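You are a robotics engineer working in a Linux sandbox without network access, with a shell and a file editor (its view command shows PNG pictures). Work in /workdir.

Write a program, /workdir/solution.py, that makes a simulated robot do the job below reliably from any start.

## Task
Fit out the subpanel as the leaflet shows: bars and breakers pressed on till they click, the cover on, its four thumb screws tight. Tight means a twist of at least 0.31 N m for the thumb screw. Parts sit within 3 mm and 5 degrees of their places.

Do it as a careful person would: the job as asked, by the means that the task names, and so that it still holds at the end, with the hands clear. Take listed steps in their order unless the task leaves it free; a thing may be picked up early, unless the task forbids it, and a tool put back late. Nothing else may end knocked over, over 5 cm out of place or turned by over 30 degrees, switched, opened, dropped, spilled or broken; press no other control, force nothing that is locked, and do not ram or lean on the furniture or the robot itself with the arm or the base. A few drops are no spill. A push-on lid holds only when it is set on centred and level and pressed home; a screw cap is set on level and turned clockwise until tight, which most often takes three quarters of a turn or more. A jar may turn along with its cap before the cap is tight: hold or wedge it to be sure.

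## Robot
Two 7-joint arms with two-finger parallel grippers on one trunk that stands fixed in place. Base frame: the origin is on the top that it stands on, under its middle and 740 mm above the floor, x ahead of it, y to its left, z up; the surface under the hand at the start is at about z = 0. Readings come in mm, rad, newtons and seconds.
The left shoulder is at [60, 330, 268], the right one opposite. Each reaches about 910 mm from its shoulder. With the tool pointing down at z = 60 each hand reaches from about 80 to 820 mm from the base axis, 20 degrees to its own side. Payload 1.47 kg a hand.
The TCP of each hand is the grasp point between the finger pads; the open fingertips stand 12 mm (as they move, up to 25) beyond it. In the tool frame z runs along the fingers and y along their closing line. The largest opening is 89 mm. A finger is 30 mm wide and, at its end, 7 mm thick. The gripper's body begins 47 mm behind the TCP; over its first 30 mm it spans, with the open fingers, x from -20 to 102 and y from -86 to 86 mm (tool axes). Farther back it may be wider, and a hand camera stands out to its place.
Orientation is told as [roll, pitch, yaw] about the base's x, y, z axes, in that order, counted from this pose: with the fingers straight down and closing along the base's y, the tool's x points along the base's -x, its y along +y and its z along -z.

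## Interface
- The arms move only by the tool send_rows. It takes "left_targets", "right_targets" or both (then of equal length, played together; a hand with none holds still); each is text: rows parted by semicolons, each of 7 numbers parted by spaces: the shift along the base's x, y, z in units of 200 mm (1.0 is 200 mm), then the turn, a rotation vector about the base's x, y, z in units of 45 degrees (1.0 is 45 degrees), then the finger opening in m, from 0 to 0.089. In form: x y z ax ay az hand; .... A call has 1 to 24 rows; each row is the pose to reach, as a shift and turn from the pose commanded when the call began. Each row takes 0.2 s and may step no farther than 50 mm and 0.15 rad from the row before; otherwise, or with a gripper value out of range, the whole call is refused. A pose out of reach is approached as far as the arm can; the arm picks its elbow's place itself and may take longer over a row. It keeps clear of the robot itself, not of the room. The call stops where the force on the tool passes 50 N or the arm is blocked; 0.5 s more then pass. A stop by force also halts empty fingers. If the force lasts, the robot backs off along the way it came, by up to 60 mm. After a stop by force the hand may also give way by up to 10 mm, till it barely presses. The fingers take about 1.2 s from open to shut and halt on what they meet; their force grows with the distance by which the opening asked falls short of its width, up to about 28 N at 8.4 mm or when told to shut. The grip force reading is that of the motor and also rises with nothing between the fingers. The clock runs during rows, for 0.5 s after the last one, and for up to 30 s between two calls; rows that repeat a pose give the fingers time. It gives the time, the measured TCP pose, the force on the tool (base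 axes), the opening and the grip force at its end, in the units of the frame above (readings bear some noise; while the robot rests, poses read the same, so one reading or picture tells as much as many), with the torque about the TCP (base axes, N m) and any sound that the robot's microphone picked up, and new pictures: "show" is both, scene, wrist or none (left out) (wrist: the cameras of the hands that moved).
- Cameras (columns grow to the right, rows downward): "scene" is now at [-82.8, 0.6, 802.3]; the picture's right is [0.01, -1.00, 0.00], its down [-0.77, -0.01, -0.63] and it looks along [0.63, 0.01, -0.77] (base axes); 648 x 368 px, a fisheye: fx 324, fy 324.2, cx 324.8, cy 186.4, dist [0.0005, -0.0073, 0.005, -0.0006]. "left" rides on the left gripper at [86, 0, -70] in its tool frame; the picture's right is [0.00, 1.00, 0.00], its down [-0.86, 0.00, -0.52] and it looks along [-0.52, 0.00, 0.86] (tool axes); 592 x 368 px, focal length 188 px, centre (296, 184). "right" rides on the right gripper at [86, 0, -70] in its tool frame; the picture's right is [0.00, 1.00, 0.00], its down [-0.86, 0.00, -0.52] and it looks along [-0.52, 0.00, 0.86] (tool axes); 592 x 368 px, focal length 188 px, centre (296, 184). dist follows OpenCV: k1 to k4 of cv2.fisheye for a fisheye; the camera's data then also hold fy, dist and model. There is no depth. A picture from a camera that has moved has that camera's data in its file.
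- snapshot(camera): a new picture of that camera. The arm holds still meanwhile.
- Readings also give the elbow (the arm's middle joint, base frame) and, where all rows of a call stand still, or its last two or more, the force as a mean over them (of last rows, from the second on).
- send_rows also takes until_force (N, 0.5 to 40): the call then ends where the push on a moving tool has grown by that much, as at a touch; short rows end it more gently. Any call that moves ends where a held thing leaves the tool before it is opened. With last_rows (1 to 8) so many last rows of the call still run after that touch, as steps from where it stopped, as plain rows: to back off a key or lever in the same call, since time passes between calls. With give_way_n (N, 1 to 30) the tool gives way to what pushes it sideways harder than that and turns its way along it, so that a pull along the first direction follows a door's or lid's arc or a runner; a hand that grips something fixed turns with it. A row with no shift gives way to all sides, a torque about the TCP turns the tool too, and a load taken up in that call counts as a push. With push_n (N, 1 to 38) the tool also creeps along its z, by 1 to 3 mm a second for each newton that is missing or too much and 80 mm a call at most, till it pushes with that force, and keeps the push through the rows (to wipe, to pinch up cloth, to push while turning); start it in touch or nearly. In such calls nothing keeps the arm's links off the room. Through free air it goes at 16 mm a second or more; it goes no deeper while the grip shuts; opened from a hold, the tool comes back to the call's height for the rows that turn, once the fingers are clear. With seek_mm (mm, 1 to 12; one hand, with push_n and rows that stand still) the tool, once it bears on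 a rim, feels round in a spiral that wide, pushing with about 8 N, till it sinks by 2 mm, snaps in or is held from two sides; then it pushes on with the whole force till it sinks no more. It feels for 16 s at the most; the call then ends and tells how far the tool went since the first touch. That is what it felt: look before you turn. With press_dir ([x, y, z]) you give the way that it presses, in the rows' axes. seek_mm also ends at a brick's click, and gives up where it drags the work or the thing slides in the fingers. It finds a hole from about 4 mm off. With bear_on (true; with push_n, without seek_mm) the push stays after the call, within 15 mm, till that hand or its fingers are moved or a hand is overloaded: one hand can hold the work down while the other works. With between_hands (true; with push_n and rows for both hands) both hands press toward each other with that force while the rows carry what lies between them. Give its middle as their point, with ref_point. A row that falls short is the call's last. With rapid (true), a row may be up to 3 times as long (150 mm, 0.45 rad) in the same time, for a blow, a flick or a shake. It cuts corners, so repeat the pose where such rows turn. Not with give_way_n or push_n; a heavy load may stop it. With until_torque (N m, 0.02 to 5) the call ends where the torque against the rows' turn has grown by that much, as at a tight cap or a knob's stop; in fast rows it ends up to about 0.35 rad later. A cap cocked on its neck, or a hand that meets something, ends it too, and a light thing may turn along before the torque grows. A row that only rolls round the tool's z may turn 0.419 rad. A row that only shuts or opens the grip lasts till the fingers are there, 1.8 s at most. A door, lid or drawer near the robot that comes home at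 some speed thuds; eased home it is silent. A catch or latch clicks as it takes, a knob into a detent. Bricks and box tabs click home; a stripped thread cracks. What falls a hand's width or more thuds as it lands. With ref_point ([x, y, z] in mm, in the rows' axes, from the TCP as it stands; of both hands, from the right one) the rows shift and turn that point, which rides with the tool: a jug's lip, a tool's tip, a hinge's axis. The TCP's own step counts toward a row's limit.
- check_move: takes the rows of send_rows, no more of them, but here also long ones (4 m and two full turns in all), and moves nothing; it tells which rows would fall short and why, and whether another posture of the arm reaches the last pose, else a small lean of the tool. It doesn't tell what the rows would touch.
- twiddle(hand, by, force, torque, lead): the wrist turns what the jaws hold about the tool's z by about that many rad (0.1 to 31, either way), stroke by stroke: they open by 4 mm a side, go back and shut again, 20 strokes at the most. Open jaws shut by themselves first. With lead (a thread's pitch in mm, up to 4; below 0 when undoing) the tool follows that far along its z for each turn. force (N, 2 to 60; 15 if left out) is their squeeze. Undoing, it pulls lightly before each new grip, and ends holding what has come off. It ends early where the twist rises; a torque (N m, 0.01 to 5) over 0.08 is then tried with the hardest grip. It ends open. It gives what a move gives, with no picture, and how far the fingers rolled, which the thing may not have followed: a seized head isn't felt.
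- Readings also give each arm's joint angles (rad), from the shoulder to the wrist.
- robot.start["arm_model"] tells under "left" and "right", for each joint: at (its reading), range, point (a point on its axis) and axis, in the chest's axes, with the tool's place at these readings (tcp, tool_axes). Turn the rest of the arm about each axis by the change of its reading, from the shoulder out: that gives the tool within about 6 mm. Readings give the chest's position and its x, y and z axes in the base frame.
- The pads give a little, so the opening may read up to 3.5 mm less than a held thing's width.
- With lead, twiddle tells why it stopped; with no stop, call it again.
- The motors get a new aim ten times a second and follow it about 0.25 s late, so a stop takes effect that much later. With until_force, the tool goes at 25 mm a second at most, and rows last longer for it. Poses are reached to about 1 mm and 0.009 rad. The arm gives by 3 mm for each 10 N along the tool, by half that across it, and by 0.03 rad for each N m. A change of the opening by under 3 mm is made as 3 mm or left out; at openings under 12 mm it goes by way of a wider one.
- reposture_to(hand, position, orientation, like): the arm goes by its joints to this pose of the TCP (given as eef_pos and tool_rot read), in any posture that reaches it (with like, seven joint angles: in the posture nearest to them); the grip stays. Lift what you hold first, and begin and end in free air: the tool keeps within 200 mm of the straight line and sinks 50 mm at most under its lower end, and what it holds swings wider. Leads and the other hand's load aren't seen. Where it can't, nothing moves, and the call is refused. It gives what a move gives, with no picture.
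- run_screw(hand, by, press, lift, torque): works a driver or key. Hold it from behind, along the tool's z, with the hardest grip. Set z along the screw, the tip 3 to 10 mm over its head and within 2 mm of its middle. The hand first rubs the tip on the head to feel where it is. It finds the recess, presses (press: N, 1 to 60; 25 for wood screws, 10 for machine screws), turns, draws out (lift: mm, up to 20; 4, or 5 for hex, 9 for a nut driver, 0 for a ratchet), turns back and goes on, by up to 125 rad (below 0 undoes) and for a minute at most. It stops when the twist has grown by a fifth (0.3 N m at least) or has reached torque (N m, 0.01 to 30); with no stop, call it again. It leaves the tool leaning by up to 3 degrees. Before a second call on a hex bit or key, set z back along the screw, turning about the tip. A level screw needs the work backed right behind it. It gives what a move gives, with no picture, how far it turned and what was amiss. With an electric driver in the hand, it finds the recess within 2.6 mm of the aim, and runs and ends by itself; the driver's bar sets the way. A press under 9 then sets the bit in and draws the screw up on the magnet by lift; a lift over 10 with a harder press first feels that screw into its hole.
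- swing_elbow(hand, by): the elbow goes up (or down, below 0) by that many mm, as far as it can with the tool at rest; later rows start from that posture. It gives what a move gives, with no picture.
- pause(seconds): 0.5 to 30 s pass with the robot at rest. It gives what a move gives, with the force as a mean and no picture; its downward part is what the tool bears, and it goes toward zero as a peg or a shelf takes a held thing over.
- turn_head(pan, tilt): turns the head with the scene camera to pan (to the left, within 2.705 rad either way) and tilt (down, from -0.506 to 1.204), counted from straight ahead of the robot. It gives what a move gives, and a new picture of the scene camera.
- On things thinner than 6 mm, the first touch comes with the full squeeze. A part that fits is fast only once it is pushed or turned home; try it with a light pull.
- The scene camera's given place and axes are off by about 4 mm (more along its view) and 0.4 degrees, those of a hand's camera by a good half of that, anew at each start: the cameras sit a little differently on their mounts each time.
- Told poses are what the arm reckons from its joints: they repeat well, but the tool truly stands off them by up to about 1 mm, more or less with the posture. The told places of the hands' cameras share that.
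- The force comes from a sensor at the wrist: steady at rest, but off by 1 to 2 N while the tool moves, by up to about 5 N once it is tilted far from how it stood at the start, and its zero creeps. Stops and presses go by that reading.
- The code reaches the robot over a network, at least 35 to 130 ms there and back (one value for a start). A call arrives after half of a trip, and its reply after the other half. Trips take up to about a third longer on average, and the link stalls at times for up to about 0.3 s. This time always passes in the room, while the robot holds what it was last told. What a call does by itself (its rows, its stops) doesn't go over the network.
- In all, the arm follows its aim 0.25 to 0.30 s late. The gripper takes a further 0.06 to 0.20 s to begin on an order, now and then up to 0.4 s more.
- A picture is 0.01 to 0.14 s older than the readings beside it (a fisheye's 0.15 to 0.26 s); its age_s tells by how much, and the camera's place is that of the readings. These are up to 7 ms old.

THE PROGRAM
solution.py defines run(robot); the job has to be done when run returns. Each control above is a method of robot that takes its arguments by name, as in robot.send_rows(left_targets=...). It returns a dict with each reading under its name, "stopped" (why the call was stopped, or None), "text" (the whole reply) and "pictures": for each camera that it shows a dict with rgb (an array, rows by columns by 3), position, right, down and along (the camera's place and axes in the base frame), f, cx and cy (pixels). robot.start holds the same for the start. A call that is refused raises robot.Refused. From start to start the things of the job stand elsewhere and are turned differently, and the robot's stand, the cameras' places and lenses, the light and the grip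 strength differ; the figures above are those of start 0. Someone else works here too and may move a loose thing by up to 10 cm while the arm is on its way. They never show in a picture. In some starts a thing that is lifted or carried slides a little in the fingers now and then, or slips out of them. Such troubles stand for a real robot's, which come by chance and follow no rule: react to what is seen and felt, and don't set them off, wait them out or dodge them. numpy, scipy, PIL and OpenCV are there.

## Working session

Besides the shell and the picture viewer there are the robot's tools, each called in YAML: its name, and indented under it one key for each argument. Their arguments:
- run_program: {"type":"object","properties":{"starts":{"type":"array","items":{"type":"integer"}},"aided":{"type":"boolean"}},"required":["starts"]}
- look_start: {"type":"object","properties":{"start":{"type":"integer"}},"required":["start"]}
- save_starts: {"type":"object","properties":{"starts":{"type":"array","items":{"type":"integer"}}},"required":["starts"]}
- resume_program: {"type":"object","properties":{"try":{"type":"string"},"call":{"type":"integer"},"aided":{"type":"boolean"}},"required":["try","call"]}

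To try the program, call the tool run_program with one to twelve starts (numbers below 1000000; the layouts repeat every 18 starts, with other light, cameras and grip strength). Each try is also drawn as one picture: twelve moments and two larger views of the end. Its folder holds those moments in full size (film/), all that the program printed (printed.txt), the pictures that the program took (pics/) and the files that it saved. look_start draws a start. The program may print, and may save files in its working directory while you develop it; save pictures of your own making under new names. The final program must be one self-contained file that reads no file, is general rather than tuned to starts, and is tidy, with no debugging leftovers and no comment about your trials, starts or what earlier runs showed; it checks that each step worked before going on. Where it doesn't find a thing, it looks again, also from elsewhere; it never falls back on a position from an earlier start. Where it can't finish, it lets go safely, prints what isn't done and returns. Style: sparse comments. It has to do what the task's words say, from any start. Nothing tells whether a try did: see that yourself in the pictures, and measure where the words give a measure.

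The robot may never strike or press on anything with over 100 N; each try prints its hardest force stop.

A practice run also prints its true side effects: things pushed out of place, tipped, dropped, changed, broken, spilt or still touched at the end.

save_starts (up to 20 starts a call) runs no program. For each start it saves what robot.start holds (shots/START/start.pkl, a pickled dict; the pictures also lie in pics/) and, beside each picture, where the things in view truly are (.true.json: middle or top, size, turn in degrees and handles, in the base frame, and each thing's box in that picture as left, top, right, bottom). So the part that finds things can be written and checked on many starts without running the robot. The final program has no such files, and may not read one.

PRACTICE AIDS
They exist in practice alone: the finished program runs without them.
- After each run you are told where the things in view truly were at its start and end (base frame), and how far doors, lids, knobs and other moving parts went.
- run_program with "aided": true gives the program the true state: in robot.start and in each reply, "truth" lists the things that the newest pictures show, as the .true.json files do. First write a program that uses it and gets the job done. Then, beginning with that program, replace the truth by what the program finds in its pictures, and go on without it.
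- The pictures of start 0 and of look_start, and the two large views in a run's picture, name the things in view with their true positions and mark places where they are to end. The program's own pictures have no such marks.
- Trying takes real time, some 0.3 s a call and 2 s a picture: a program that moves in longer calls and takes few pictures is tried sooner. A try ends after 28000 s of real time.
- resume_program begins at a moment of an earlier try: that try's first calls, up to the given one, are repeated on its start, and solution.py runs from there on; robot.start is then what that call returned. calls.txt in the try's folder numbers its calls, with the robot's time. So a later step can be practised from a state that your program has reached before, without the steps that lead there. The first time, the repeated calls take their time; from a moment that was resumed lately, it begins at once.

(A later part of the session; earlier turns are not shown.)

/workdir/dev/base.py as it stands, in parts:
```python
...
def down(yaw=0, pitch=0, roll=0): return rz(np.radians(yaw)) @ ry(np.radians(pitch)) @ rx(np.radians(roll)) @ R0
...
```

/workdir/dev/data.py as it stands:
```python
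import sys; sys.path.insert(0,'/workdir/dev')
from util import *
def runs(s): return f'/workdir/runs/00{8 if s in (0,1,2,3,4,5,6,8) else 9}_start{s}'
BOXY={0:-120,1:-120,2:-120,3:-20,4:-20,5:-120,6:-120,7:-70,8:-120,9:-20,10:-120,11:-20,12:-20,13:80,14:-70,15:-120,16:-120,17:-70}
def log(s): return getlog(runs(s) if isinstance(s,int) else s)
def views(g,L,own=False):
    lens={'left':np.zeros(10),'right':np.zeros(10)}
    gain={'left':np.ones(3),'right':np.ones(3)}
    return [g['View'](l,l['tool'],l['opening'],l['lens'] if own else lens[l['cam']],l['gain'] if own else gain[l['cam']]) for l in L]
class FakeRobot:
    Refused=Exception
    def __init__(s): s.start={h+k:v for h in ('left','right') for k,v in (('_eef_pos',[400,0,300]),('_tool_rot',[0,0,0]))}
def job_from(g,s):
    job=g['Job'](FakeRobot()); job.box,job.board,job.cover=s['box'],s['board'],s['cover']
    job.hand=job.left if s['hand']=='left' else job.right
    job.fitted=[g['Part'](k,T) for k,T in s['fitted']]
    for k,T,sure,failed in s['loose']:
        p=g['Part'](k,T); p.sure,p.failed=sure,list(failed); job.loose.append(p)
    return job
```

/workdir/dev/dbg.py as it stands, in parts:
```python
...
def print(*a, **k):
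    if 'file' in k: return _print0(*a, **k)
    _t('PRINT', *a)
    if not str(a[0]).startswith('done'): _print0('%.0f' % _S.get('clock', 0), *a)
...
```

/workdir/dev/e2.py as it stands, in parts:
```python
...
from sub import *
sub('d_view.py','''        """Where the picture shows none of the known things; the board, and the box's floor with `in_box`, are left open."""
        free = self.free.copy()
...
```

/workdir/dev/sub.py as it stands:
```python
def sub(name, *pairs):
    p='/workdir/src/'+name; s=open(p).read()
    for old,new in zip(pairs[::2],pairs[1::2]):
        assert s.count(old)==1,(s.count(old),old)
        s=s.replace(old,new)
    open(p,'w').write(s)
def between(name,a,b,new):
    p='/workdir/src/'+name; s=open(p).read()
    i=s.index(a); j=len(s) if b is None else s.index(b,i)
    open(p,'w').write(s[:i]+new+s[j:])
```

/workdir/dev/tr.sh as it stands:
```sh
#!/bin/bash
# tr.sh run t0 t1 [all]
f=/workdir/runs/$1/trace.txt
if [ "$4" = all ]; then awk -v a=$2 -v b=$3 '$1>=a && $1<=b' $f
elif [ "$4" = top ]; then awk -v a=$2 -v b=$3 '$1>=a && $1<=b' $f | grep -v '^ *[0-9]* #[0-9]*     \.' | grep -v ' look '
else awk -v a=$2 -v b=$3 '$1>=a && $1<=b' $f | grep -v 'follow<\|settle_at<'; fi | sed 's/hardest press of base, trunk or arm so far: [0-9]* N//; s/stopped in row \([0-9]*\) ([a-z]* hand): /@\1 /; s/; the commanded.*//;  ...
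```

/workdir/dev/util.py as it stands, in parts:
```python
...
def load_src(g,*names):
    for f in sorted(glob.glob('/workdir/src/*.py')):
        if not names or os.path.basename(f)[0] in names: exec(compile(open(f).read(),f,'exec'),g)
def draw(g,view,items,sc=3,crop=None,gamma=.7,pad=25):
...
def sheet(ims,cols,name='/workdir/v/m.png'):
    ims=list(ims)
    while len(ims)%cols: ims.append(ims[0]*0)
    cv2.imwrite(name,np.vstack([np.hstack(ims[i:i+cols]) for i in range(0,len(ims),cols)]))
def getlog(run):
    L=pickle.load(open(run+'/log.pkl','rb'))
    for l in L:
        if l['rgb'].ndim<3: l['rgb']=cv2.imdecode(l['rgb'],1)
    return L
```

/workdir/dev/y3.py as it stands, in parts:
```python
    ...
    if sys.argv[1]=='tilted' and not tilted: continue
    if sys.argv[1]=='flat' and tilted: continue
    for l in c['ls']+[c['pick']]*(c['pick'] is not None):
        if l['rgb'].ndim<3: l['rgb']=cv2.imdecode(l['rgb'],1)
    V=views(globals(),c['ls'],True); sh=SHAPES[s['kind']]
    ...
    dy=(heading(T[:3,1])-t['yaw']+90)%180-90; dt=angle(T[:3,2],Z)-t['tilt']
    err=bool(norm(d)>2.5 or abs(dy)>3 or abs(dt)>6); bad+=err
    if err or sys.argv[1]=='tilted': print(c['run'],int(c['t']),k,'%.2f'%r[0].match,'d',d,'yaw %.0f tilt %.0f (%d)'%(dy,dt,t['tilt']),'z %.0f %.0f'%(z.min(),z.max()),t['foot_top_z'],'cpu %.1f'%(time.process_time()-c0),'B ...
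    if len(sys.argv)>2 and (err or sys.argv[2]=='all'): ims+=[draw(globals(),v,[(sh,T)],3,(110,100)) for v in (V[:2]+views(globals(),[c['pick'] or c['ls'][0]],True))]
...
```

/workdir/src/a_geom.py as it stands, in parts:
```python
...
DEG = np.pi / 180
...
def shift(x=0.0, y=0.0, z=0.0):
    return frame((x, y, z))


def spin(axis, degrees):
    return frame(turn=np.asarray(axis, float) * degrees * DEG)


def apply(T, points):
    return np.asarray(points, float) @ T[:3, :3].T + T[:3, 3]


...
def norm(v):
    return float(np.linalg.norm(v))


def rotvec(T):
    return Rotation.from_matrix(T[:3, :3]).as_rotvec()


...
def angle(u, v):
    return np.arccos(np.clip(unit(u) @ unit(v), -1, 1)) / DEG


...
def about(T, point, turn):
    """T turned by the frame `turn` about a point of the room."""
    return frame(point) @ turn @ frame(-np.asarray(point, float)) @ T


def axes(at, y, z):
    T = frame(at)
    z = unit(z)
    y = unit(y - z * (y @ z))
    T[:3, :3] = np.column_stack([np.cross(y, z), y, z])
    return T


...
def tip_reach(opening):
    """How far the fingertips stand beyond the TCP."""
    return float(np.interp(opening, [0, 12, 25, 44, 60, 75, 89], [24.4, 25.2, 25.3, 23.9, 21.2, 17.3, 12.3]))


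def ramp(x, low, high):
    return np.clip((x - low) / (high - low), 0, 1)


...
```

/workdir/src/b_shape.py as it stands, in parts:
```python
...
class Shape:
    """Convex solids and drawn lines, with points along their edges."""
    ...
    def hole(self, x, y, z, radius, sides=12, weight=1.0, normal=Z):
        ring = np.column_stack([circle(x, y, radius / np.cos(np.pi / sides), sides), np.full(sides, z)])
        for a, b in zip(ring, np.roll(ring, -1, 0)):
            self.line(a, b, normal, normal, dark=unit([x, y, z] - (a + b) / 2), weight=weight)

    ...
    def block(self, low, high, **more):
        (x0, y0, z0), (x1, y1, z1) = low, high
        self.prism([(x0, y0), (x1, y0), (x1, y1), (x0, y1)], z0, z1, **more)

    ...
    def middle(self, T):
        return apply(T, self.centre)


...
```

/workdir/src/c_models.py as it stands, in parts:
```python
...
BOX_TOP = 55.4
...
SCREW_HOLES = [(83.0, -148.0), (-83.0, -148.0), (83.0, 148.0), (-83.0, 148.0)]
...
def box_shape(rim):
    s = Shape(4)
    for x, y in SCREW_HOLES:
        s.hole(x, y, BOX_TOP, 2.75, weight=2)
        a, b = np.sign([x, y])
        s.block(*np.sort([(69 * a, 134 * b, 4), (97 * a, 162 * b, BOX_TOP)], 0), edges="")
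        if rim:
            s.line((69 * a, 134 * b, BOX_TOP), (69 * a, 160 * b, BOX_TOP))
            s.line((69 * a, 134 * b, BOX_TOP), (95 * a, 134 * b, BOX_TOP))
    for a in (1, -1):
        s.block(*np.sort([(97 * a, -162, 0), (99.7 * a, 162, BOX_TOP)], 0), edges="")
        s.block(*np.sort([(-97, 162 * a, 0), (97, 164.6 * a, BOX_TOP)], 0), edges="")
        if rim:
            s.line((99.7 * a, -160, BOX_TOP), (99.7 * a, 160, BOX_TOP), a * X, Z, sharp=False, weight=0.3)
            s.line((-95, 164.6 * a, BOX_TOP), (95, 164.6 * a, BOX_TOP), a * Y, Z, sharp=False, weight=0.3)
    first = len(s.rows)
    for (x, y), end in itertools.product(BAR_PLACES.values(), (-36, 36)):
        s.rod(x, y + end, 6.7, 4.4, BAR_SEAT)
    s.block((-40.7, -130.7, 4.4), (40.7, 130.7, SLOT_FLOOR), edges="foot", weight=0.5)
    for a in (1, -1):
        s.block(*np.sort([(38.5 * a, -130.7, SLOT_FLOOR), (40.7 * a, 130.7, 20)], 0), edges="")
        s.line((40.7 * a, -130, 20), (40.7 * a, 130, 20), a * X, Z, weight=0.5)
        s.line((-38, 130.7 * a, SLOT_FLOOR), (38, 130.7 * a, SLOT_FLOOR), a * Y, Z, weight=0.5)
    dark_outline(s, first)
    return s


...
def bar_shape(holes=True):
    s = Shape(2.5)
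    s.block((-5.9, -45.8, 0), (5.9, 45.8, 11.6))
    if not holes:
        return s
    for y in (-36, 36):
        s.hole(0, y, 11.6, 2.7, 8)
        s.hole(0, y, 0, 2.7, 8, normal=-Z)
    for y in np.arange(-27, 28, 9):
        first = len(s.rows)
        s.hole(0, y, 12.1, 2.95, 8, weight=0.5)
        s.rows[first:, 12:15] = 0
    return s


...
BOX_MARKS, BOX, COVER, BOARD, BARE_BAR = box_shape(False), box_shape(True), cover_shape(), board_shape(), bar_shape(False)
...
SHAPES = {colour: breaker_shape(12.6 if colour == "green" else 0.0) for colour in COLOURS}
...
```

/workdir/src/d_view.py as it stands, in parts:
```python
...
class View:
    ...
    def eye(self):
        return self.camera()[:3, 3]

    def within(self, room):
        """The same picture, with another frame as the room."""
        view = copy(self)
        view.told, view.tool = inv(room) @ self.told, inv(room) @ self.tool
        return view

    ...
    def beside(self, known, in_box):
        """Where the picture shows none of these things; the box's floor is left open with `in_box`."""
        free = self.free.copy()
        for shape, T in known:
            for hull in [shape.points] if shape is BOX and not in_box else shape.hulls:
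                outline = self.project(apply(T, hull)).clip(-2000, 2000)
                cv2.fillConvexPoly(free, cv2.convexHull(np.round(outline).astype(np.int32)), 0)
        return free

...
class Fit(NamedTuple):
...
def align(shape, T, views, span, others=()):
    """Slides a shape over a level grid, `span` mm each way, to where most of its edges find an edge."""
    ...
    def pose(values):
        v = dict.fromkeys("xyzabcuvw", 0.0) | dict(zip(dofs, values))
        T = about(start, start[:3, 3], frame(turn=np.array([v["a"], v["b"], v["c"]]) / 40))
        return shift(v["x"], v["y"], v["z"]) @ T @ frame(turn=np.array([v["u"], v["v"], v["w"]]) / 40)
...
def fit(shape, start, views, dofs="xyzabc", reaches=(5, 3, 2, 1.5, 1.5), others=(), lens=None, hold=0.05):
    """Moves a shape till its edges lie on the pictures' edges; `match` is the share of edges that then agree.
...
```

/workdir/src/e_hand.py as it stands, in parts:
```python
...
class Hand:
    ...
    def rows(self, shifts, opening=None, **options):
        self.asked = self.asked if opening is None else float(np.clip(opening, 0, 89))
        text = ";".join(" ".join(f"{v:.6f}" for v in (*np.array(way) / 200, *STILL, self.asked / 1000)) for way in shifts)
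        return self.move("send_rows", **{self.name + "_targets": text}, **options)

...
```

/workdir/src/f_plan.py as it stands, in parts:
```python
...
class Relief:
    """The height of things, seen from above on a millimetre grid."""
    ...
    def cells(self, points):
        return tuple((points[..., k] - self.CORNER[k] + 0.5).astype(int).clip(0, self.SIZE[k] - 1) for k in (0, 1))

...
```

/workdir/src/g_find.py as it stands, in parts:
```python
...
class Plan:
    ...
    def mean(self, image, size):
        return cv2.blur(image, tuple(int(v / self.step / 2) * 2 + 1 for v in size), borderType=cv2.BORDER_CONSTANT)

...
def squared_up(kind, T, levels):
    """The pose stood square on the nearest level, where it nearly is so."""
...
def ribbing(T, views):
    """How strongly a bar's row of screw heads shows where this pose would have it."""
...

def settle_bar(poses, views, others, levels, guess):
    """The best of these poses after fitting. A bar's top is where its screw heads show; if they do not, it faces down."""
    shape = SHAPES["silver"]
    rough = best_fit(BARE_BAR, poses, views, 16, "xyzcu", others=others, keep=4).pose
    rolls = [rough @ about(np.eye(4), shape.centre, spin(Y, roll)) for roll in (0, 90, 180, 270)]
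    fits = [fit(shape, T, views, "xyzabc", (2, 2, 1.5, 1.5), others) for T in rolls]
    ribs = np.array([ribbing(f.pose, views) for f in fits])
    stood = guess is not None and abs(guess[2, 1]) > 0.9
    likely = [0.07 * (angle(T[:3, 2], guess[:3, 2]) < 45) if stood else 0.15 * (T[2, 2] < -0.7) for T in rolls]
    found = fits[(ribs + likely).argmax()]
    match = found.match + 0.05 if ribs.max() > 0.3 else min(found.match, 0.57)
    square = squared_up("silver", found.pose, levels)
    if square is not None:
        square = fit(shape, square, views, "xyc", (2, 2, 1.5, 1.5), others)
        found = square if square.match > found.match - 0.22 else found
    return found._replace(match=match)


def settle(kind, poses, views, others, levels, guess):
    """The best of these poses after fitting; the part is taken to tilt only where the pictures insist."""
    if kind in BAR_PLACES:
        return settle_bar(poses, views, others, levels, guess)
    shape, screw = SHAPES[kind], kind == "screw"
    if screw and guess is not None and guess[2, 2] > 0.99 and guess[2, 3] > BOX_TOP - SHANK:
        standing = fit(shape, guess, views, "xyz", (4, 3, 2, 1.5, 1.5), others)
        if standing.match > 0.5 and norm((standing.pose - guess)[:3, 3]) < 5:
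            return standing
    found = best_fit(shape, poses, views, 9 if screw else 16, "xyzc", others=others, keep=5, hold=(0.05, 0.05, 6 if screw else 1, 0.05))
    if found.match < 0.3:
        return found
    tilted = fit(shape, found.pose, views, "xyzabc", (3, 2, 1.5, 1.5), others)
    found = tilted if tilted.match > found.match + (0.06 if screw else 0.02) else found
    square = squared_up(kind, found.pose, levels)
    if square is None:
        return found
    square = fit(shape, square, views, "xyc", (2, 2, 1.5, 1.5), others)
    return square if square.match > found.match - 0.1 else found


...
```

View /workdir/v/m.png

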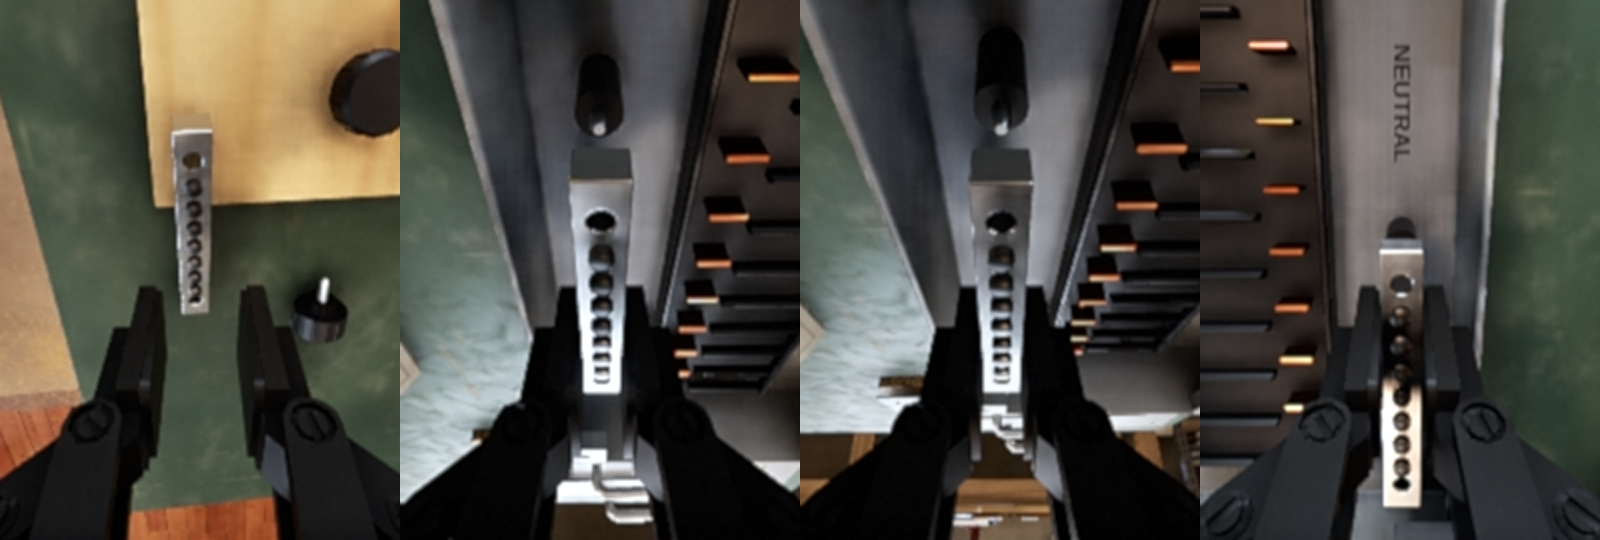

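```bash
cd /workdir && cat > dev/y5.py <<'E'
import sys; sys.path.insert(0,'/workdir/dev')
from data import *
load_src(globals())
run='033_start159'; L=getlog('runs/'+run); S=pickle.load(open('runs/%s/states.pkl'%run,'rb'))
s=[s for s in S if s['what']=='plan'][0]
P=[p for p in s['loose'] if p[0]=='silver'][0][1]
P=shift(-0.3,-1.1)@P
T=L[18]['tool'].copy(); T[:3,3]=(651.5,347.1,34.1)
grasp=inv(P)@T; sh=SHAPES['silver']; ims=[]
print([t for t in L[19]['truth'] if 'neutral' in t['name']])
view=views(globals(),[L[19]],True)[0]
print(sh.middle(view.tool@inv(grasp)),angle((view.tool@inv(grasp))[:3,2],Z))
line = view.tool[:3, 1]
room = axes(apply(view.tool, (tip_reach(view.opening) - 4) * Z), line, line * line[2] - Z)
vs,start=[view.within(room)], inv(room) @ view.tool @ inv(grasp)
ims.append(draw(globals(),vs[0],[(sh,start)],3,(120,200,296,200)))
for turn in range(-40,41,5):
    T=spin(Y,turn)@start
    f=fit(sh,T,vs,'xzb',(3,2,1.5,1.5),hold=[8,8,4])
    print(turn,'%.2f'%f.match,(f.pose@inv(start))[:3,3],rotvec(f.pose@inv(start))/DEG)
    if f.match>.36: ims.append(draw(globals(),vs[0],[(sh,f.pose)],3,(120,200,296,200)))
sheet(ims[:5],min(5,len(ims)))
E
python3 dev/y5.py; dev/tr.sh 029_start110 170 200 all | cut -c1-200
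```

```text
[{'name': 'neutral bar', 'centre': [426.0, -77.0, 67.0], 'size': [92.0, 12.0, 12.0], 'yaw': 90.0, 'tilt': 1, 'foot_top_z': [60.0, 73.0]}]
[426.24 -75.45  66.77] 0.30797206054569304
-40 0.15 [-0.05  0.   -0.05] [ -0.   -39.95  -0.  ]
-35 0.16 [-0.02  0.   -0.  ] [ -0.   -34.96  -0.  ]
-30 0.17 [0.08 0.   0.06] [ -0.   -30.08   0.  ]
-25 0.16 [ 0.01  0.   -0.01] [ -0.   -25.02  -0.  ]
-20 0.19 [-0.02 -0.    0.06] [ -0.   -19.89  -0.  ]
-15 0.21 [0.01 0.   0.07] [ -0.   -14.93  -0.  ]
-10 0.27 [ 0.1   0.   -0.04] [ -0.   -10.23  -0.  ]
-5 0.36 [ 0.13 -0.    0.26] [-0.   -4.86 -0.  ]
0 0.38 [-0.16  0.   -0.61] [-0.   -0.69 -0.  ]
5 0.32 [-0.05  0.    0.03] [-0.   5.3 -0. ]
10 0.40 [ 0.07  0.   -0.02] [-0.    9.69 -0.  ]
15 0.34 [-0.11 -0.   -0.21] [-0.   14.86  0.  ]
20 0.30 [ 0.01  0.   -0.08] [-0.   19.69 -0.  ]
25 0.37 [-0.03  0.   -0.05] [-0.   25.08  0.  ]
30 0.00 [-0.  0.  0.] [-0. 30. -0.]
35 0.27 [-0.02 -0.   -0.03] [-0. 35. -0.]
40 0.42 [-0.03 -0.   -0.06] [-0.   40.17  0.  ]
 170 #86  l ease_to<feel_in<put<bring_nearer [424.8 -67 60.5] ln [-37 0] yaw 90 F [-1 -0.4 0.2] op 12.0 J [ 59 22 -18 126 83 33 -120]
 174 #87  l ease_to<arrived<feel_in<put [425.8 -67.2 51.6] ln [-38 0] yaw 90 F [-0.5 -0.7 1.9] T [130 -40 90] op 12.0 @11 TOUCH
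 175 #88  l grip<release<put<bring_nearer [425.8 -67.1 51.5] ln [-38 0] yaw 90 F [-1 -0.2 1 ] op 17.2 J [ 59 23 -18 125 85 33 -121]
 176 #89  l rise<travel<view_from<close_views [425.2 -66.9 132.3] ln [-37 0] yaw 90 F [-0.9 -0.3 0.8] op 17.2 J [ 61 12 -20 127 68 34 -105]
 178 #90  l swing<travel<view_from<close_views [425.1 -75.2 129.7] ln [ 0 0] yaw 90 F [-0.3 -0.1 0 ] op 17.2 J [ 68 22 -23 107 10 53 -49]
 180 #91  l grip<travel<view_from<close_views [425.1 -75.1 129.7] ln [ 0 0] yaw 90 F [-0.3 -0.2 0 ] op 88.4 J [ 68 22 -23 107 10 53 -49]
 180 #92 look 26 l view_from<close_views<inspect<refind
 183 #93  l swing<travel<view_from<close_views [425 -75.2 130.5] ln [0 0] yaw -0 F [-0.3 0 -0.2] op 88.4 J [ 64 21 -18 107 8 53 -138]
 183 #94 look 27 l view_from<close_views<inspect<refind
 183 #94 found silver 2 [('0.62', '[407.6 -68.3 61.3] tilt 90 yaw 125.0')] cpu 1
 183 #94 INSPECT silver [425.3 -74.9 35.4] -> [407.6 -68.3 61.3] tilt 90 yaw 125.0 cpu 1
 183 #94 PLAN silver [407.6 -68.3 61.3] tilt 90 yaw 125.0 -> [422.7 382.2 45.8] tilt 90 yaw 180.0 left cost 145 w 12 op 24 rel 22 g [-24.2 7.2 5.8] leans 45 45 cpu 1.6
 188 #95  l swing<travel<pick<bring_nearer [396.8 -87.4 148.5] ln [-25 10] yaw 40 F [-0.8 0.3 0.4] op 88.4 J [ 60 13 -18 119 42 46 -125]
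 189 #96  l swing<travel<pick<bring_nearer [413.6 -61.3 132.1] ln [-45 0] yaw 90 F [-1.2 -0.3 0.8] op 88.4 J [ 54 10 -15 131 82 36 -119]
 191 #97  l grip<travel<pick<bring_nearer [413.7 -61.4 131.9] ln [-45 0] yaw 90 F [-1.2 -0.4 0.9] op 23.9 J [ 54 10 -15 131 82 36 -119]
 191 #98 look 28 l pick<bring_nearer
 191 #98 fit pick d [-1.2 -4 0 ] turn [ 0 0 -1] m 0.45
 192 #99  l swing<pick<bring_nearer [412.7 -65.1 127.7] ln [-45 1] yaw 89 F [-1.2 -0.4 1.1] op 23.9 J [ 59 11 -19 131 83 37 -120]
 197 #100  l ease_to<pick<bring_nearer [412.4 -65.3 84.9] ln [-45 1] yaw 89 F [-1.1 -0.4 0.9] op 23.9 J [ 57 17 -18 130 91 38 -129]
 198 #101  l grip<pick<bring_nearer [412.4 -65.3 84.9] ln [-45 1] yaw 89 F [-1 -0.5 0.9] op 0.0 J [ 57 17 -18 130 91 38 -129]
 198 #101 PRINT silver: the fingers closed to 0.0 mm, not 12; trying again
 198 #101 LET GO
 200 #102  l rise<let_go [411.6 -65.1 132 ] ln [-45 1] yaw 89 F [-1.2 -0.2 1.2] op 0.0 J [ 58 10 -18 131 82 37 -119]
```

View /workdir/v/m.png

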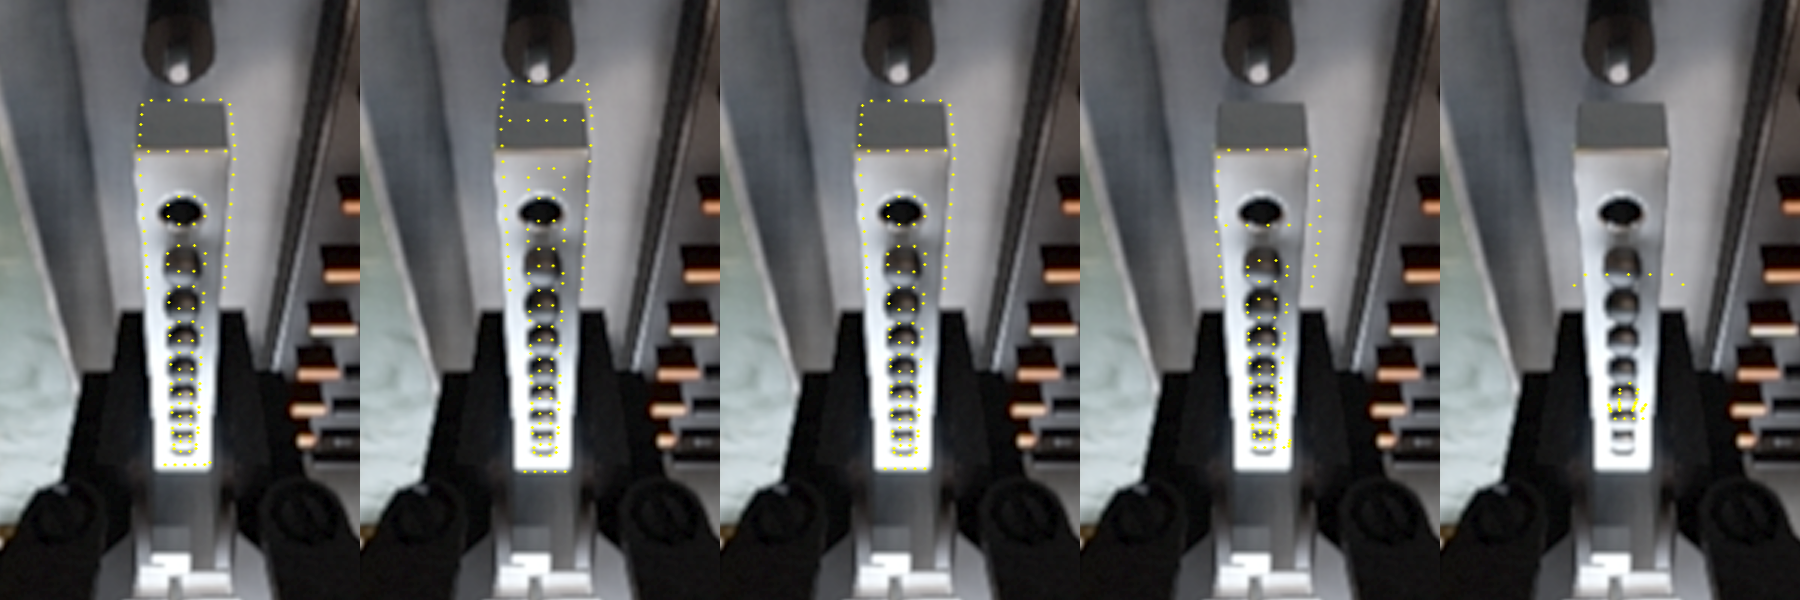

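```bash
cd /workdir && time python3 dev/y3.py flat; cat dev/sub.py
```

```text
028_start100 407 2 0.57 d [-0.12 -0.09 -0.2 ] yaw -7 tilt 0 (90) z 0 92 [0.0, 92.0] cpu 2.2 BAD
028_start100 590 2 0.61 d [ -31.48 -170.07  -20.34] yaw -74 tilt -91 (180) z 6 26 [30.0, 42.0] cpu 1.2 BAD
028_start100 639 2 0.57 d [ 0.2   0.16 -0.6 ] yaw 0 tilt -180 (180) z 30 41 [30.0, 42.0] cpu 2.3 BAD
028_start103 219 2 0.73 d [  0.37 -12.9   -4.2 ] yaw 0 tilt 0 (0) z 0 12 [4.0, 16.0] cpu 0.6 BAD
028_start103 472 2 0.86 d [-0.12  2.15 -4.2 ] yaw -0 tilt 0 (0) z 0 12 [4.0, 16.0] cpu 0.6 BAD
028_start104 260 4 0.55 d [-0.02  0.07 -0.2 ] yaw -69 tilt -0 (90) z 0 92 [0.0, 92.0] cpu 7.4 BAD
028_start105 159 2 0.88 d [ 0.05  0.04 -0.2 ] yaw -48 tilt -0 (90) z 0 92 [0.0, 92.0] cpu 0.5 BAD
028_start106 441 2 0.76 d [-1.53  0.17 -0.2 ] yaw 70 tilt 0 (90) z 0 92 [0.0, 92.0] cpu 0.5 BAD
029_start110 137 2 0.75 d [-0.77  0.3  -0.2 ] yaw -50 tilt 0 (90) z 0 92 [0.0, 92.0] cpu 0.6 BAD
029_start110 180 2 0.62 d [-12.58   6.7   24.3 ] yaw -0 tilt 90 (0) z 55 67 [31.0, 43.0] cpu 1.2 BAD
029_start122 105 2 0.89 d [ 0.43 -1.67  4.73] yaw 2 tilt 10 (90) z -0 22 [0.0, 12.0] cpu 0.7 BAD
029_start122 332 2 0.74 d [ 0.49 -0.62 -0.2 ] yaw 45 tilt 0 (90) z 0 92 [0.0, 92.0] cpu 0.6 BAD
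029_start127 140 2 0.72 d [-1.76  0.61 -5.03] yaw 3 tilt 8 (0) z 7 31 [18.0, 30.0] cpu 0.6 BAD
030_start124 187 2 0.76 d [-0.43 -0.21 -0.2 ] yaw 33 tilt -0 (90) z 0 92 [0.0, 92.0] cpu 0.6 BAD
030_start140 108 2 0.65 d [ 0.58  8.55 -0.1 ] yaw -0 tilt 0 (90) z 0 12 [0.0, 12.0] cpu 0.6 BAD
030_start140 211 2 0.64 d [-0.89  0.83 -0.2 ] yaw 23 tilt -0 (90) z 0 92 [0.0, 92.0] cpu 0.6 BAD
030_start142 337 2 0.69 d [ 0.33 -0.11 -0.2 ] yaw 86 tilt 0 (90) z 0 92 [0.0, 92.0] cpu 0.6 BAD
033_start140 122 2 0.61 d [2.96 5.52 7.88] yaw -4 tilt -1 (90) z -3 31 [0.0, 12.0] cpu 0.6 BAD
033_start140 216 2 0.85 d [ 0.32  0.43 -0.2 ] yaw -4 tilt -0 (90) z 0 92 [0.0, 92.0] cpu 0.6 BAD
033_start146 117 2 0.86 d [-0.89 -0.01 -0.2 ] yaw -79 tilt -0 (90) z 0 92 [0.0, 92.0] cpu 0.7 BAD
033_start160 183 2 0.70 d [-0.29  9.06 -0.1 ] yaw -0 tilt -0 (90) z 0 12 [0.0, 12.0] cpu 0.6 BAD
033_start160 296 2 0.85 d [ 0.4   0.98 -0.2 ] yaw -12 tilt 0 (90) z 0 92 [0.0, 92.0] cpu 0.6 BAD
033_start160 333 2 0.77 d [ 0.85  0.41 -0.2 ] yaw -14 tilt -0 (90) z -0 92 [0.0, 92.0] cpu 0.6 BAD
168 cases 23 bad
def sub(name, *pairs):
    p='/workdir/src/'+name; s=open(p).read()
    for old,new in zip(pairs[::2],pairs[1::2]):
        assert s.count(old)==1,(s.count(old),old)
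        s=s.replace(old,new)
    open(p,'w').write(s)
def between(name,a,b,new):
    p='/workdir/src/'+name; s=open(p).read()
    i=s.index(a); j=len(s) if b is None else s.index(b,i)
    open(p,'w').write(s[:i]+new+s[j:])
real	2m11.677s
user	2m9.881s
sys	0m1.886s
```

```bash
cd /workdir && cp -r src src_v2 && python3 - <<'E'
import re
p='dev/y3.py'; s=open(p).read()
s=s.replace("err=bool(norm(d)>2.5 or abs(dy)>3 or abs(dt)>6)","err=bool(norm(d)>2.5 or (abs(dy)>3 and z.max()-z.min()<85) or abs(dt)>6)")
s=s.replace("    if sys.argv[1]=='flat' and tilted: continue\n","    if sys.argv[1]=='flat' and tilted: continue\n    if sys.argv[1][0]=='[' and (c['run'][:3]+c['run'][9:],int(c['t'])) not in eval(sys.argv[1]): continue\n")
s=s.replace("if err or sys.argv[1]=='tilted':","if err or sys.argv[1][0] in 't[':")
open(p,'w').write(s)
E
python3 dev/y3.py "[('028100',590),('028103',219),('029110',180),('029122',105),('029127',140),('030140',108),('033140',122),('033160',183)]" all
```

```text
028_start100 590 2 0.61 d [ -31.48 -170.07  -20.34] yaw -74 tilt -91 (180) z 6 26 [30.0, 42.0] cpu 1.4 BAD
028_start103 219 2 0.73 d [  0.37 -12.9   -4.2 ] yaw 0 tilt 0 (0) z 0 12 [4.0, 16.0] cpu 0.6 BAD
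029_start110 180 2 0.62 d [-12.58   6.7   24.3 ] yaw -0 tilt 90 (0) z 55 67 [31.0, 43.0] cpu 1.3 BAD
029_start122 105 2 0.89 d [ 0.43 -1.67  4.73] yaw 2 tilt 10 (90) z -0 22 [0.0, 12.0] cpu 0.8 BAD
029_start127 140 2 0.72 d [-1.76  0.61 -5.03] yaw 3 tilt 8 (0) z 7 31 [18.0, 30.0] cpu 0.6 BAD
030_start140 108 2 0.65 d [ 0.58  8.55 -0.1 ] yaw -0 tilt 0 (90) z 0 12 [0.0, 12.0] cpu 0.7 BAD
033_start140 122 2 0.61 d [2.96 5.52 7.88] yaw -4 tilt -1 (90) z -3 31 [0.0, 12.0] cpu 0.6 BAD
033_start160 183 2 0.70 d [-0.29  9.06 -0.1 ] yaw -0 tilt -0 (90) z 0 12 [0.0, 12.0] cpu 0.6 BAD
8 cases 8 bad
```

View /workdir/v/m.png

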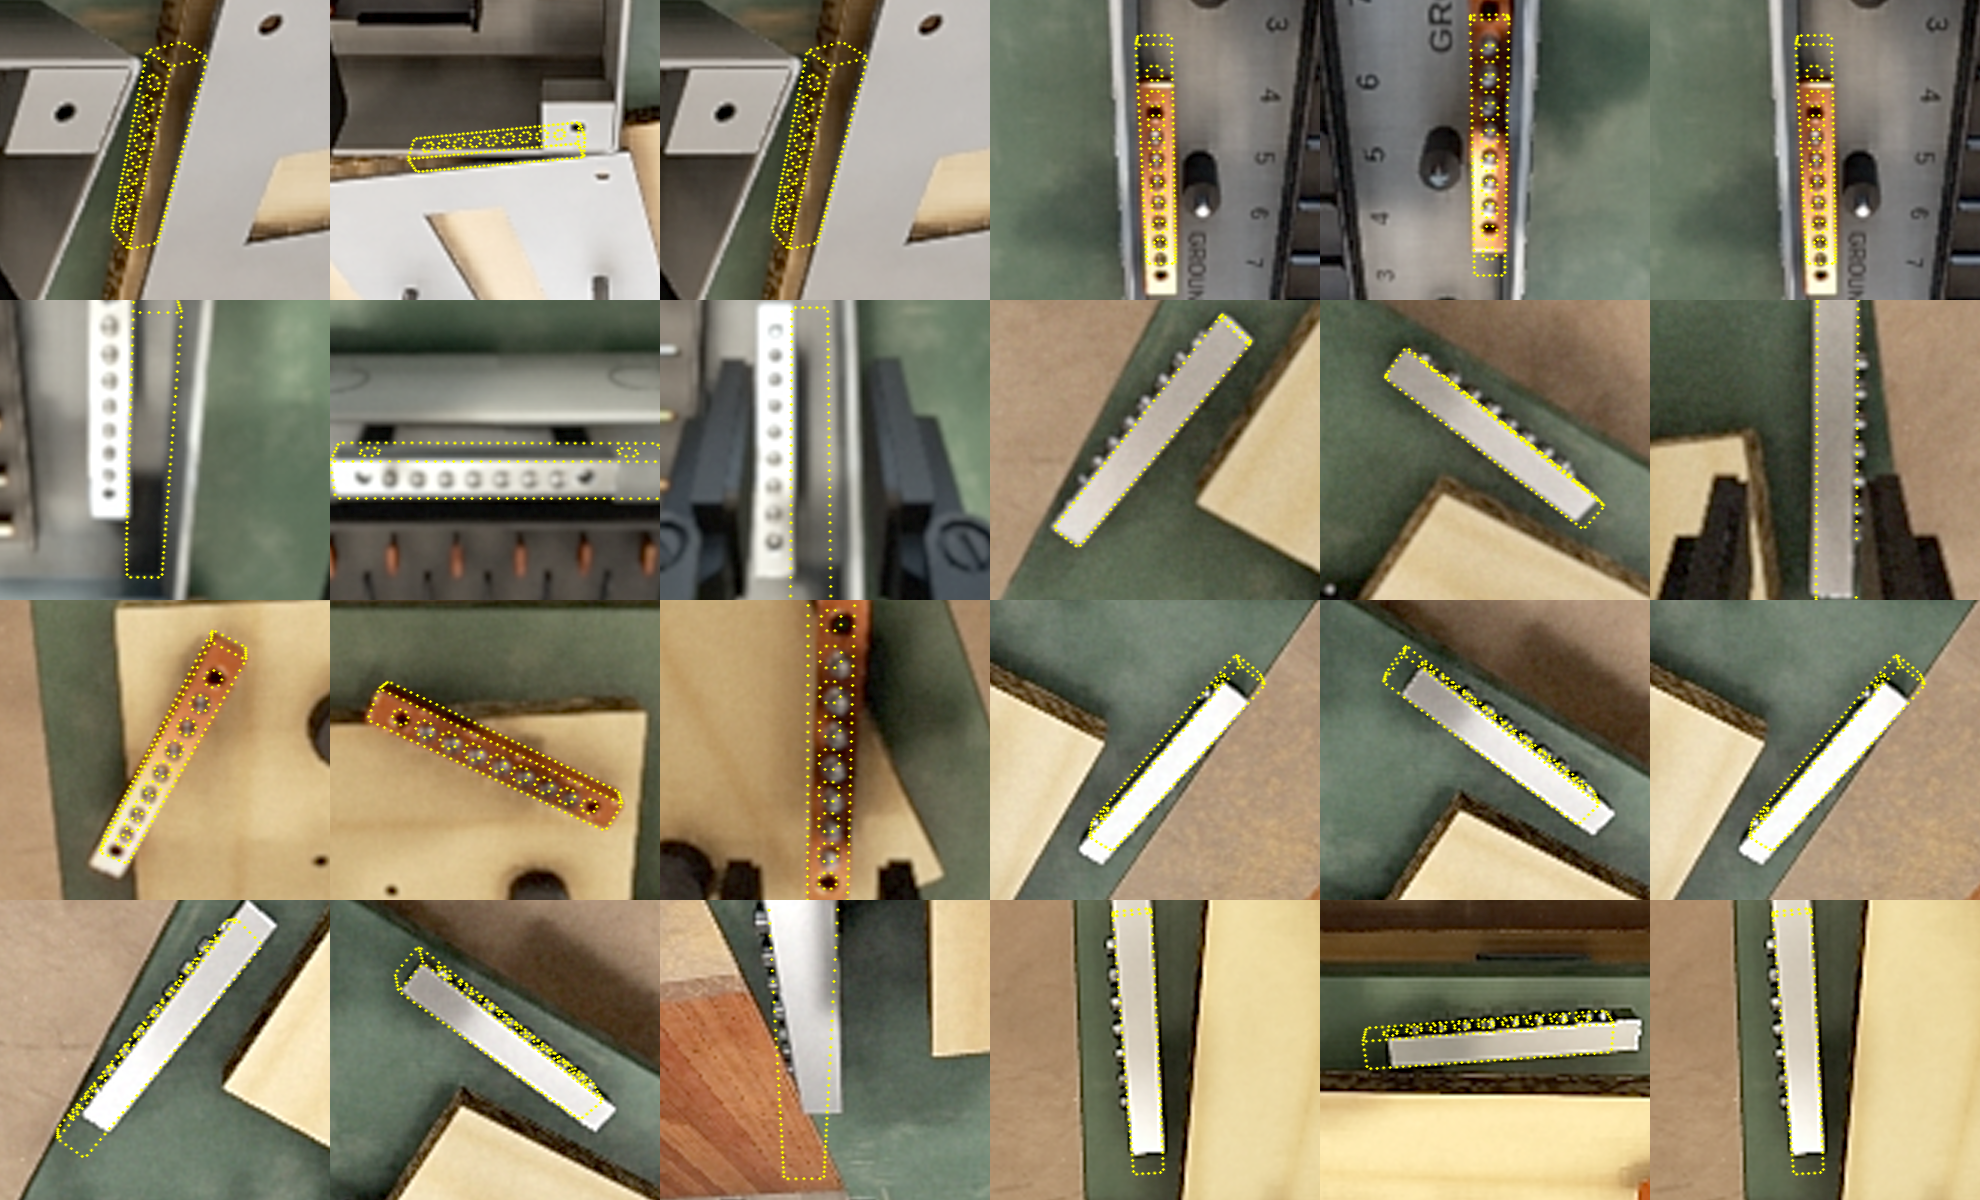

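```bash
cd /workdir && python3 - <<'E'
import sys; sys.path.insert(0,'dev')
from sub import *
sub('c_models.py','''    s = Shape(4)
    for x, y in SCREW_HOLES:
        s.hole(x, y, BOX_TOP, 2.75''','''    s = Shape(4)
    s.block((-97, -162, 0), (97, 162, 4.4), edges="")
    for x, y in SCREW_HOLES:
        s.hole(x, y, BOX_TOP, 2.75''',
'''    s.block((-5.9, -45.8, 0), (5.9, 45.8, 11.6))
''','''    s.block((-5.9, -45.8, 0), (5.9, 45.8, 11.6))
    s.rows[abs(s.rows[:, 1]) > 45.7, 16] = 2.5
''')
sub('d_view.py','''for hull in [shape.points] if shape is BOX and not in_box else shape.hulls:''','''for hull in shape.hulls if shape is not BOX else shape.hulls[1:] if in_box else [shape.points]:''')
between('g_find.py','def settle_bar(','def settle(','''def unrest(T, relief):
    """A penalty for a bar's pose in which one half of it has nothing to rest on, or is sunk into something."""
    skin = BARE_BAR.skin[0]
    points = apply(T, skin)
    gaps = points[:, 2] - relief.height[relief.cells(points)]
    floating = gaps.min() if abs(T[2, 1]) > 0.9 else max(gaps[skin[:, 1] < 3].min(), gaps[skin[:, 1] > -3].min())
    return 0.3 * ramp(floating, 2.5, 10) + 0.3 * ramp((gaps < -2).mean(), 0.03, 0.3)


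def settle_bar(poses, views, others, levels, guess):
    """The best of these poses after fitting. A bar's top is where its screw heads show; if they do not, it faces down."""
    shape, relief = SHAPES["silver"], Relief(others)

    def refit(model, T, dofs="xyzabc"):
        found = fit(model, T, views, dofs, (3, 2, 1.5, 1.5) if model is BARE_BAR else (2, 2, 1.5, 1.5), others)
        return found._replace(match=found.match - unrest(found.pose, relief))

    def better_square(model, found):
        square = squared_up("silver", found.pose, levels)
        square = found if square is None else refit(model, square, "xyc")
        return square._replace(match=max(square.match, found.match)) if square.match > found.match - 0.15 else found

    def best(starts):
        return max((better_square(BARE_BAR, refit(BARE_BAR, T)) for T in starts), key=lambda f: f.match)

    def turned(T, turn):
        return T @ about(np.eye(4), shape.centre, turn)

    aligned = sorted((align(BARE_BAR, T, views, 16, others) for T in poses), key=lambda f: -f.evidence)
    rough = best([fit(BARE_BAR, f.pose, views, "xyzcu", (4, 3, 2), others).pose for f in aligned[:5]] + [poses[-1]])
    for _ in range(3 * (rough.match > 0.3)):
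        hop = best([rough.pose @ shift(y=y) for y in (-12, -6, 6, 12)] + [turned(rough.pose, spin(Y, roll)) for roll in (-20, 20)])
        if hop.match < rough.match + 0.01:
            break
        rough = hop
    rolls = [turned(rough.pose, spin(Y, roll)) for roll in (0, 90, 180, 270)]
    fits = [refit(shape, T) for T in rolls]
    ribs = np.array([ribbing(f.pose, views) for f in fits])
    stood = guess is not None and abs(guess[2, 1]) > 0.9
    likely = [0.07 * (angle(T[:3, 2], guess[:3, 2]) < 45) if stood else 0.15 * (T[2, 2] < -0.7) for T in rolls]
    found = better_square(shape, fits[(ribs + likely).argmax()])
    return found._replace(match=found.match + 0.05 if ribs.max() > 0.3 else min(found.match, 0.57))


''')
E
python3 dev/y3.py "[('028100',590),('028103',219),('029110',180),('029122',105),('029127',140),('030140',108),('033140',122),('033160',183)]" all; python3 dev/y3.py tilted
```

```text
028_start100 590 2 0.57 d [ 0.16  0.21 -0.69] yaw 0 tilt -179 (180) z 29 41 [30.0, 42.0] cpu 4.8 BAD
028_start103 219 2 0.90 d [ 0.05 -0.18  0.2 ] yaw 0 tilt 0 (0) z 4 16 [4.0, 16.0] cpu 0.9 
029_start110 180 2 0.66 d [-0.43 -0.34  1.44] yaw 0 tilt 6 (0) z 31 46 [31.0, 43.0] cpu 0.7 BAD
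029_start122 105 2 0.91 d [-0.54 -2.01  1.73] yaw -0 tilt 16 (90) z -1 17 [0.0, 12.0] cpu 0.9 BAD
029_start127 140 2 0.78 d [-0.14  0.17 -0.5 ] yaw 0 tilt 0 (0) z 18 29 [18.0, 30.0] cpu 0.8 
030_start140 108 2 0.71 d [-0.54  0.48 -0.1 ] yaw -0 tilt 0 (90) z 0 12 [0.0, 12.0] cpu 0.9 
033_start140 122 2 0.93 d [-1.28 -0.59  0.56] yaw -0 tilt 14 (90) z -2 16 [0.0, 12.0] cpu 0.9 BAD
033_start160 183 2 0.85 d [ 0.5  -0.22 -0.1 ] yaw -0 tilt 0 (90) z 0 12 [0.0, 12.0] cpu 1.0 
8 cases 4 bad
028_start105 60 2 0.88 d [-0.14 -0.07 -1.11] yaw -0 tilt -0 (19) z -1 40 [0.0, 41.0] cpu 0.8 
028_start106 501 2 0.82 d [-1.43  0.4  -0.07] yaw 0 tilt -1 (20) z 0 42 [0.0, 43.0] cpu 0.9 
028_start107 64 2 0.92 d [ 0.36  0.85 -1.33] yaw -1 tilt -2 (27) z -0 37 [0.0, 41.0] cpu 0.8 
028_start108 64 2 0.81 d [ 0.26 -0.13 -0.03] yaw 0 tilt -1 (27) z 1 45 [0.0, 46.0] cpu 0.7 
029_start110 228 2 0.73 d [ 0.04 -1.28  0.1 ] yaw -0 tilt -4 (32) z -4 44 [-4.0, 44.0] cpu 0.7 
029_start122 222 2 0.71 d [ 0.83 -0.28  0.46] yaw -1 tilt -5 (96) z 1 36 [0.0, 36.0] cpu 0.7 
029_start125 101 2 0.87 d [-0.08  0.33  0.69] yaw -1 tilt -2 (27) z 1 40 [0.0, 41.0] cpu 0.7 
029_start126 80 2 0.82 d [-0.28  0.12  0.56] yaw 1 tilt 1 (27) z 0 47 [0.0, 46.0] cpu 0.9 
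030_start124 268 2 0.89 d [-0.88  0.61  0.38] yaw -0 tilt 0 (19) z 1 42 [0.0, 42.0] cpu 0.8 
030_start126 79 2 0.83 d [-0.38  0.1   1.06] yaw 1 tilt 2 (27) z 1 48 [0.0, 46.0] cpu 0.7 
030_start142 503 2 0.84 d [ 0.45 -0.9  -0.59] yaw -0 tilt -1 (20) z 0 41 [0.0, 42.0] cpu 0.8 
033_start146 185 2 0.93 d [-0.27 -0.59 -0.33] yaw -0 tilt -3 (32) z -4 43 [-4.0, 44.0] cpu 0.7 
033_start156 135 2 0.75 d [ 1.19 -0.37 -0.94] yaw 0 tilt 1 (20) z -0 43 [0.0, 43.0] cpu 0.8 
033_start156 194 2 0.77 d [ 1.56 -0.78 -1.1 ] yaw 0 tilt -1 (20) z 0 41 [0.0, 43.0] cpu 0.8 
033_start159 76 2 0.70 d [0.34 0.12 0.1 ] yaw -0 tilt 0 (19) z 0 42 [0.0, 41.0] cpu 0.8 
033_start159 144 2 0.71 d [ 0.34 -0.46 -0.76] yaw 0 tilt 0 (19) z -0 41 [0.0, 41.0] cpu 0.6 
033_start160 401 2 0.96 d [ 0.58  0.19 -0.95] yaw -0 tilt -1 (18) z -0 38 [0.0, 40.0] cpu 0.8 
033_start161 70 2 0.82 d [ 0.49 -0.48  0.7 ] yaw -1 tilt -3 (27) z 1 40 [0.0, 41.0] cpu 0.9 
18 cases 0 bad
```

```bash
cd /workdir && python3 - <<'E'
import sys; sys.path.insert(0,'dev')
from sub import *
sub('g_find.py','found.match - 0.15 else found','found.match - 0.25 else found')
E
(python3 dev/y3.py flat > v/flat.txt &) ; python3 dev/y3.py tilted | tail -19 | grep -E "BAD|cases|NONE";  python3 dev/y3.py "[('028100',590),('028100',639),('029122',105),('033140',122)]" all; sleep 150; cat v/flat.txt
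```

```text
18 cases 0 bad
028_start100 590 2 0.57 d [ 0.16  0.21 -0.69] yaw 0 tilt -179 (180) z 29 41 [30.0, 42.0] cpu 4.9 BAD
028_start100 639 2 0.57 d [ 0.2   0.12 -0.57] yaw 0 tilt -180 (180) z 29 41 [30.0, 42.0] cpu 5.3 BAD
029_start122 105 2 0.90 d [-0.62 -2.03  1.79] yaw -0 tilt 16 (90) z -1 17 [0.0, 12.0] cpu 0.9 BAD
033_start140 122 2 0.86 d [-0.51 -0.63 -0.1 ] yaw -0 tilt 0 (90) z 0 12 [0.0, 12.0] cpu 0.9 
4 cases 3 bad
028_start100 590 2 0.57 d [ 0.16  0.21 -0.69] yaw 0 tilt -179 (180) z 29 41 [30.0, 42.0] cpu 4.7 BAD
028_start100 639 2 0.57 d [ 0.2   0.12 -0.57] yaw 0 tilt -180 (180) z 29 41 [30.0, 42.0] cpu 5.2 BAD
029_start110 180 2 0.66 d [-0.43 -0.34  1.44] yaw 0 tilt 6 (0) z 31 46 [31.0, 43.0] cpu 0.8 BAD
029_start122 105 2 0.90 d [-0.62 -2.03  1.79] yaw -0 tilt 16 (90) z -1 17 [0.0, 12.0] cpu 1.0 BAD
029_start122 271 2 0.74 d [ 0.58 -0.96  3.32] yaw -0 tilt -21 (90) z 1 17 [0.0, 12.0] cpu 1.2 BAD
```

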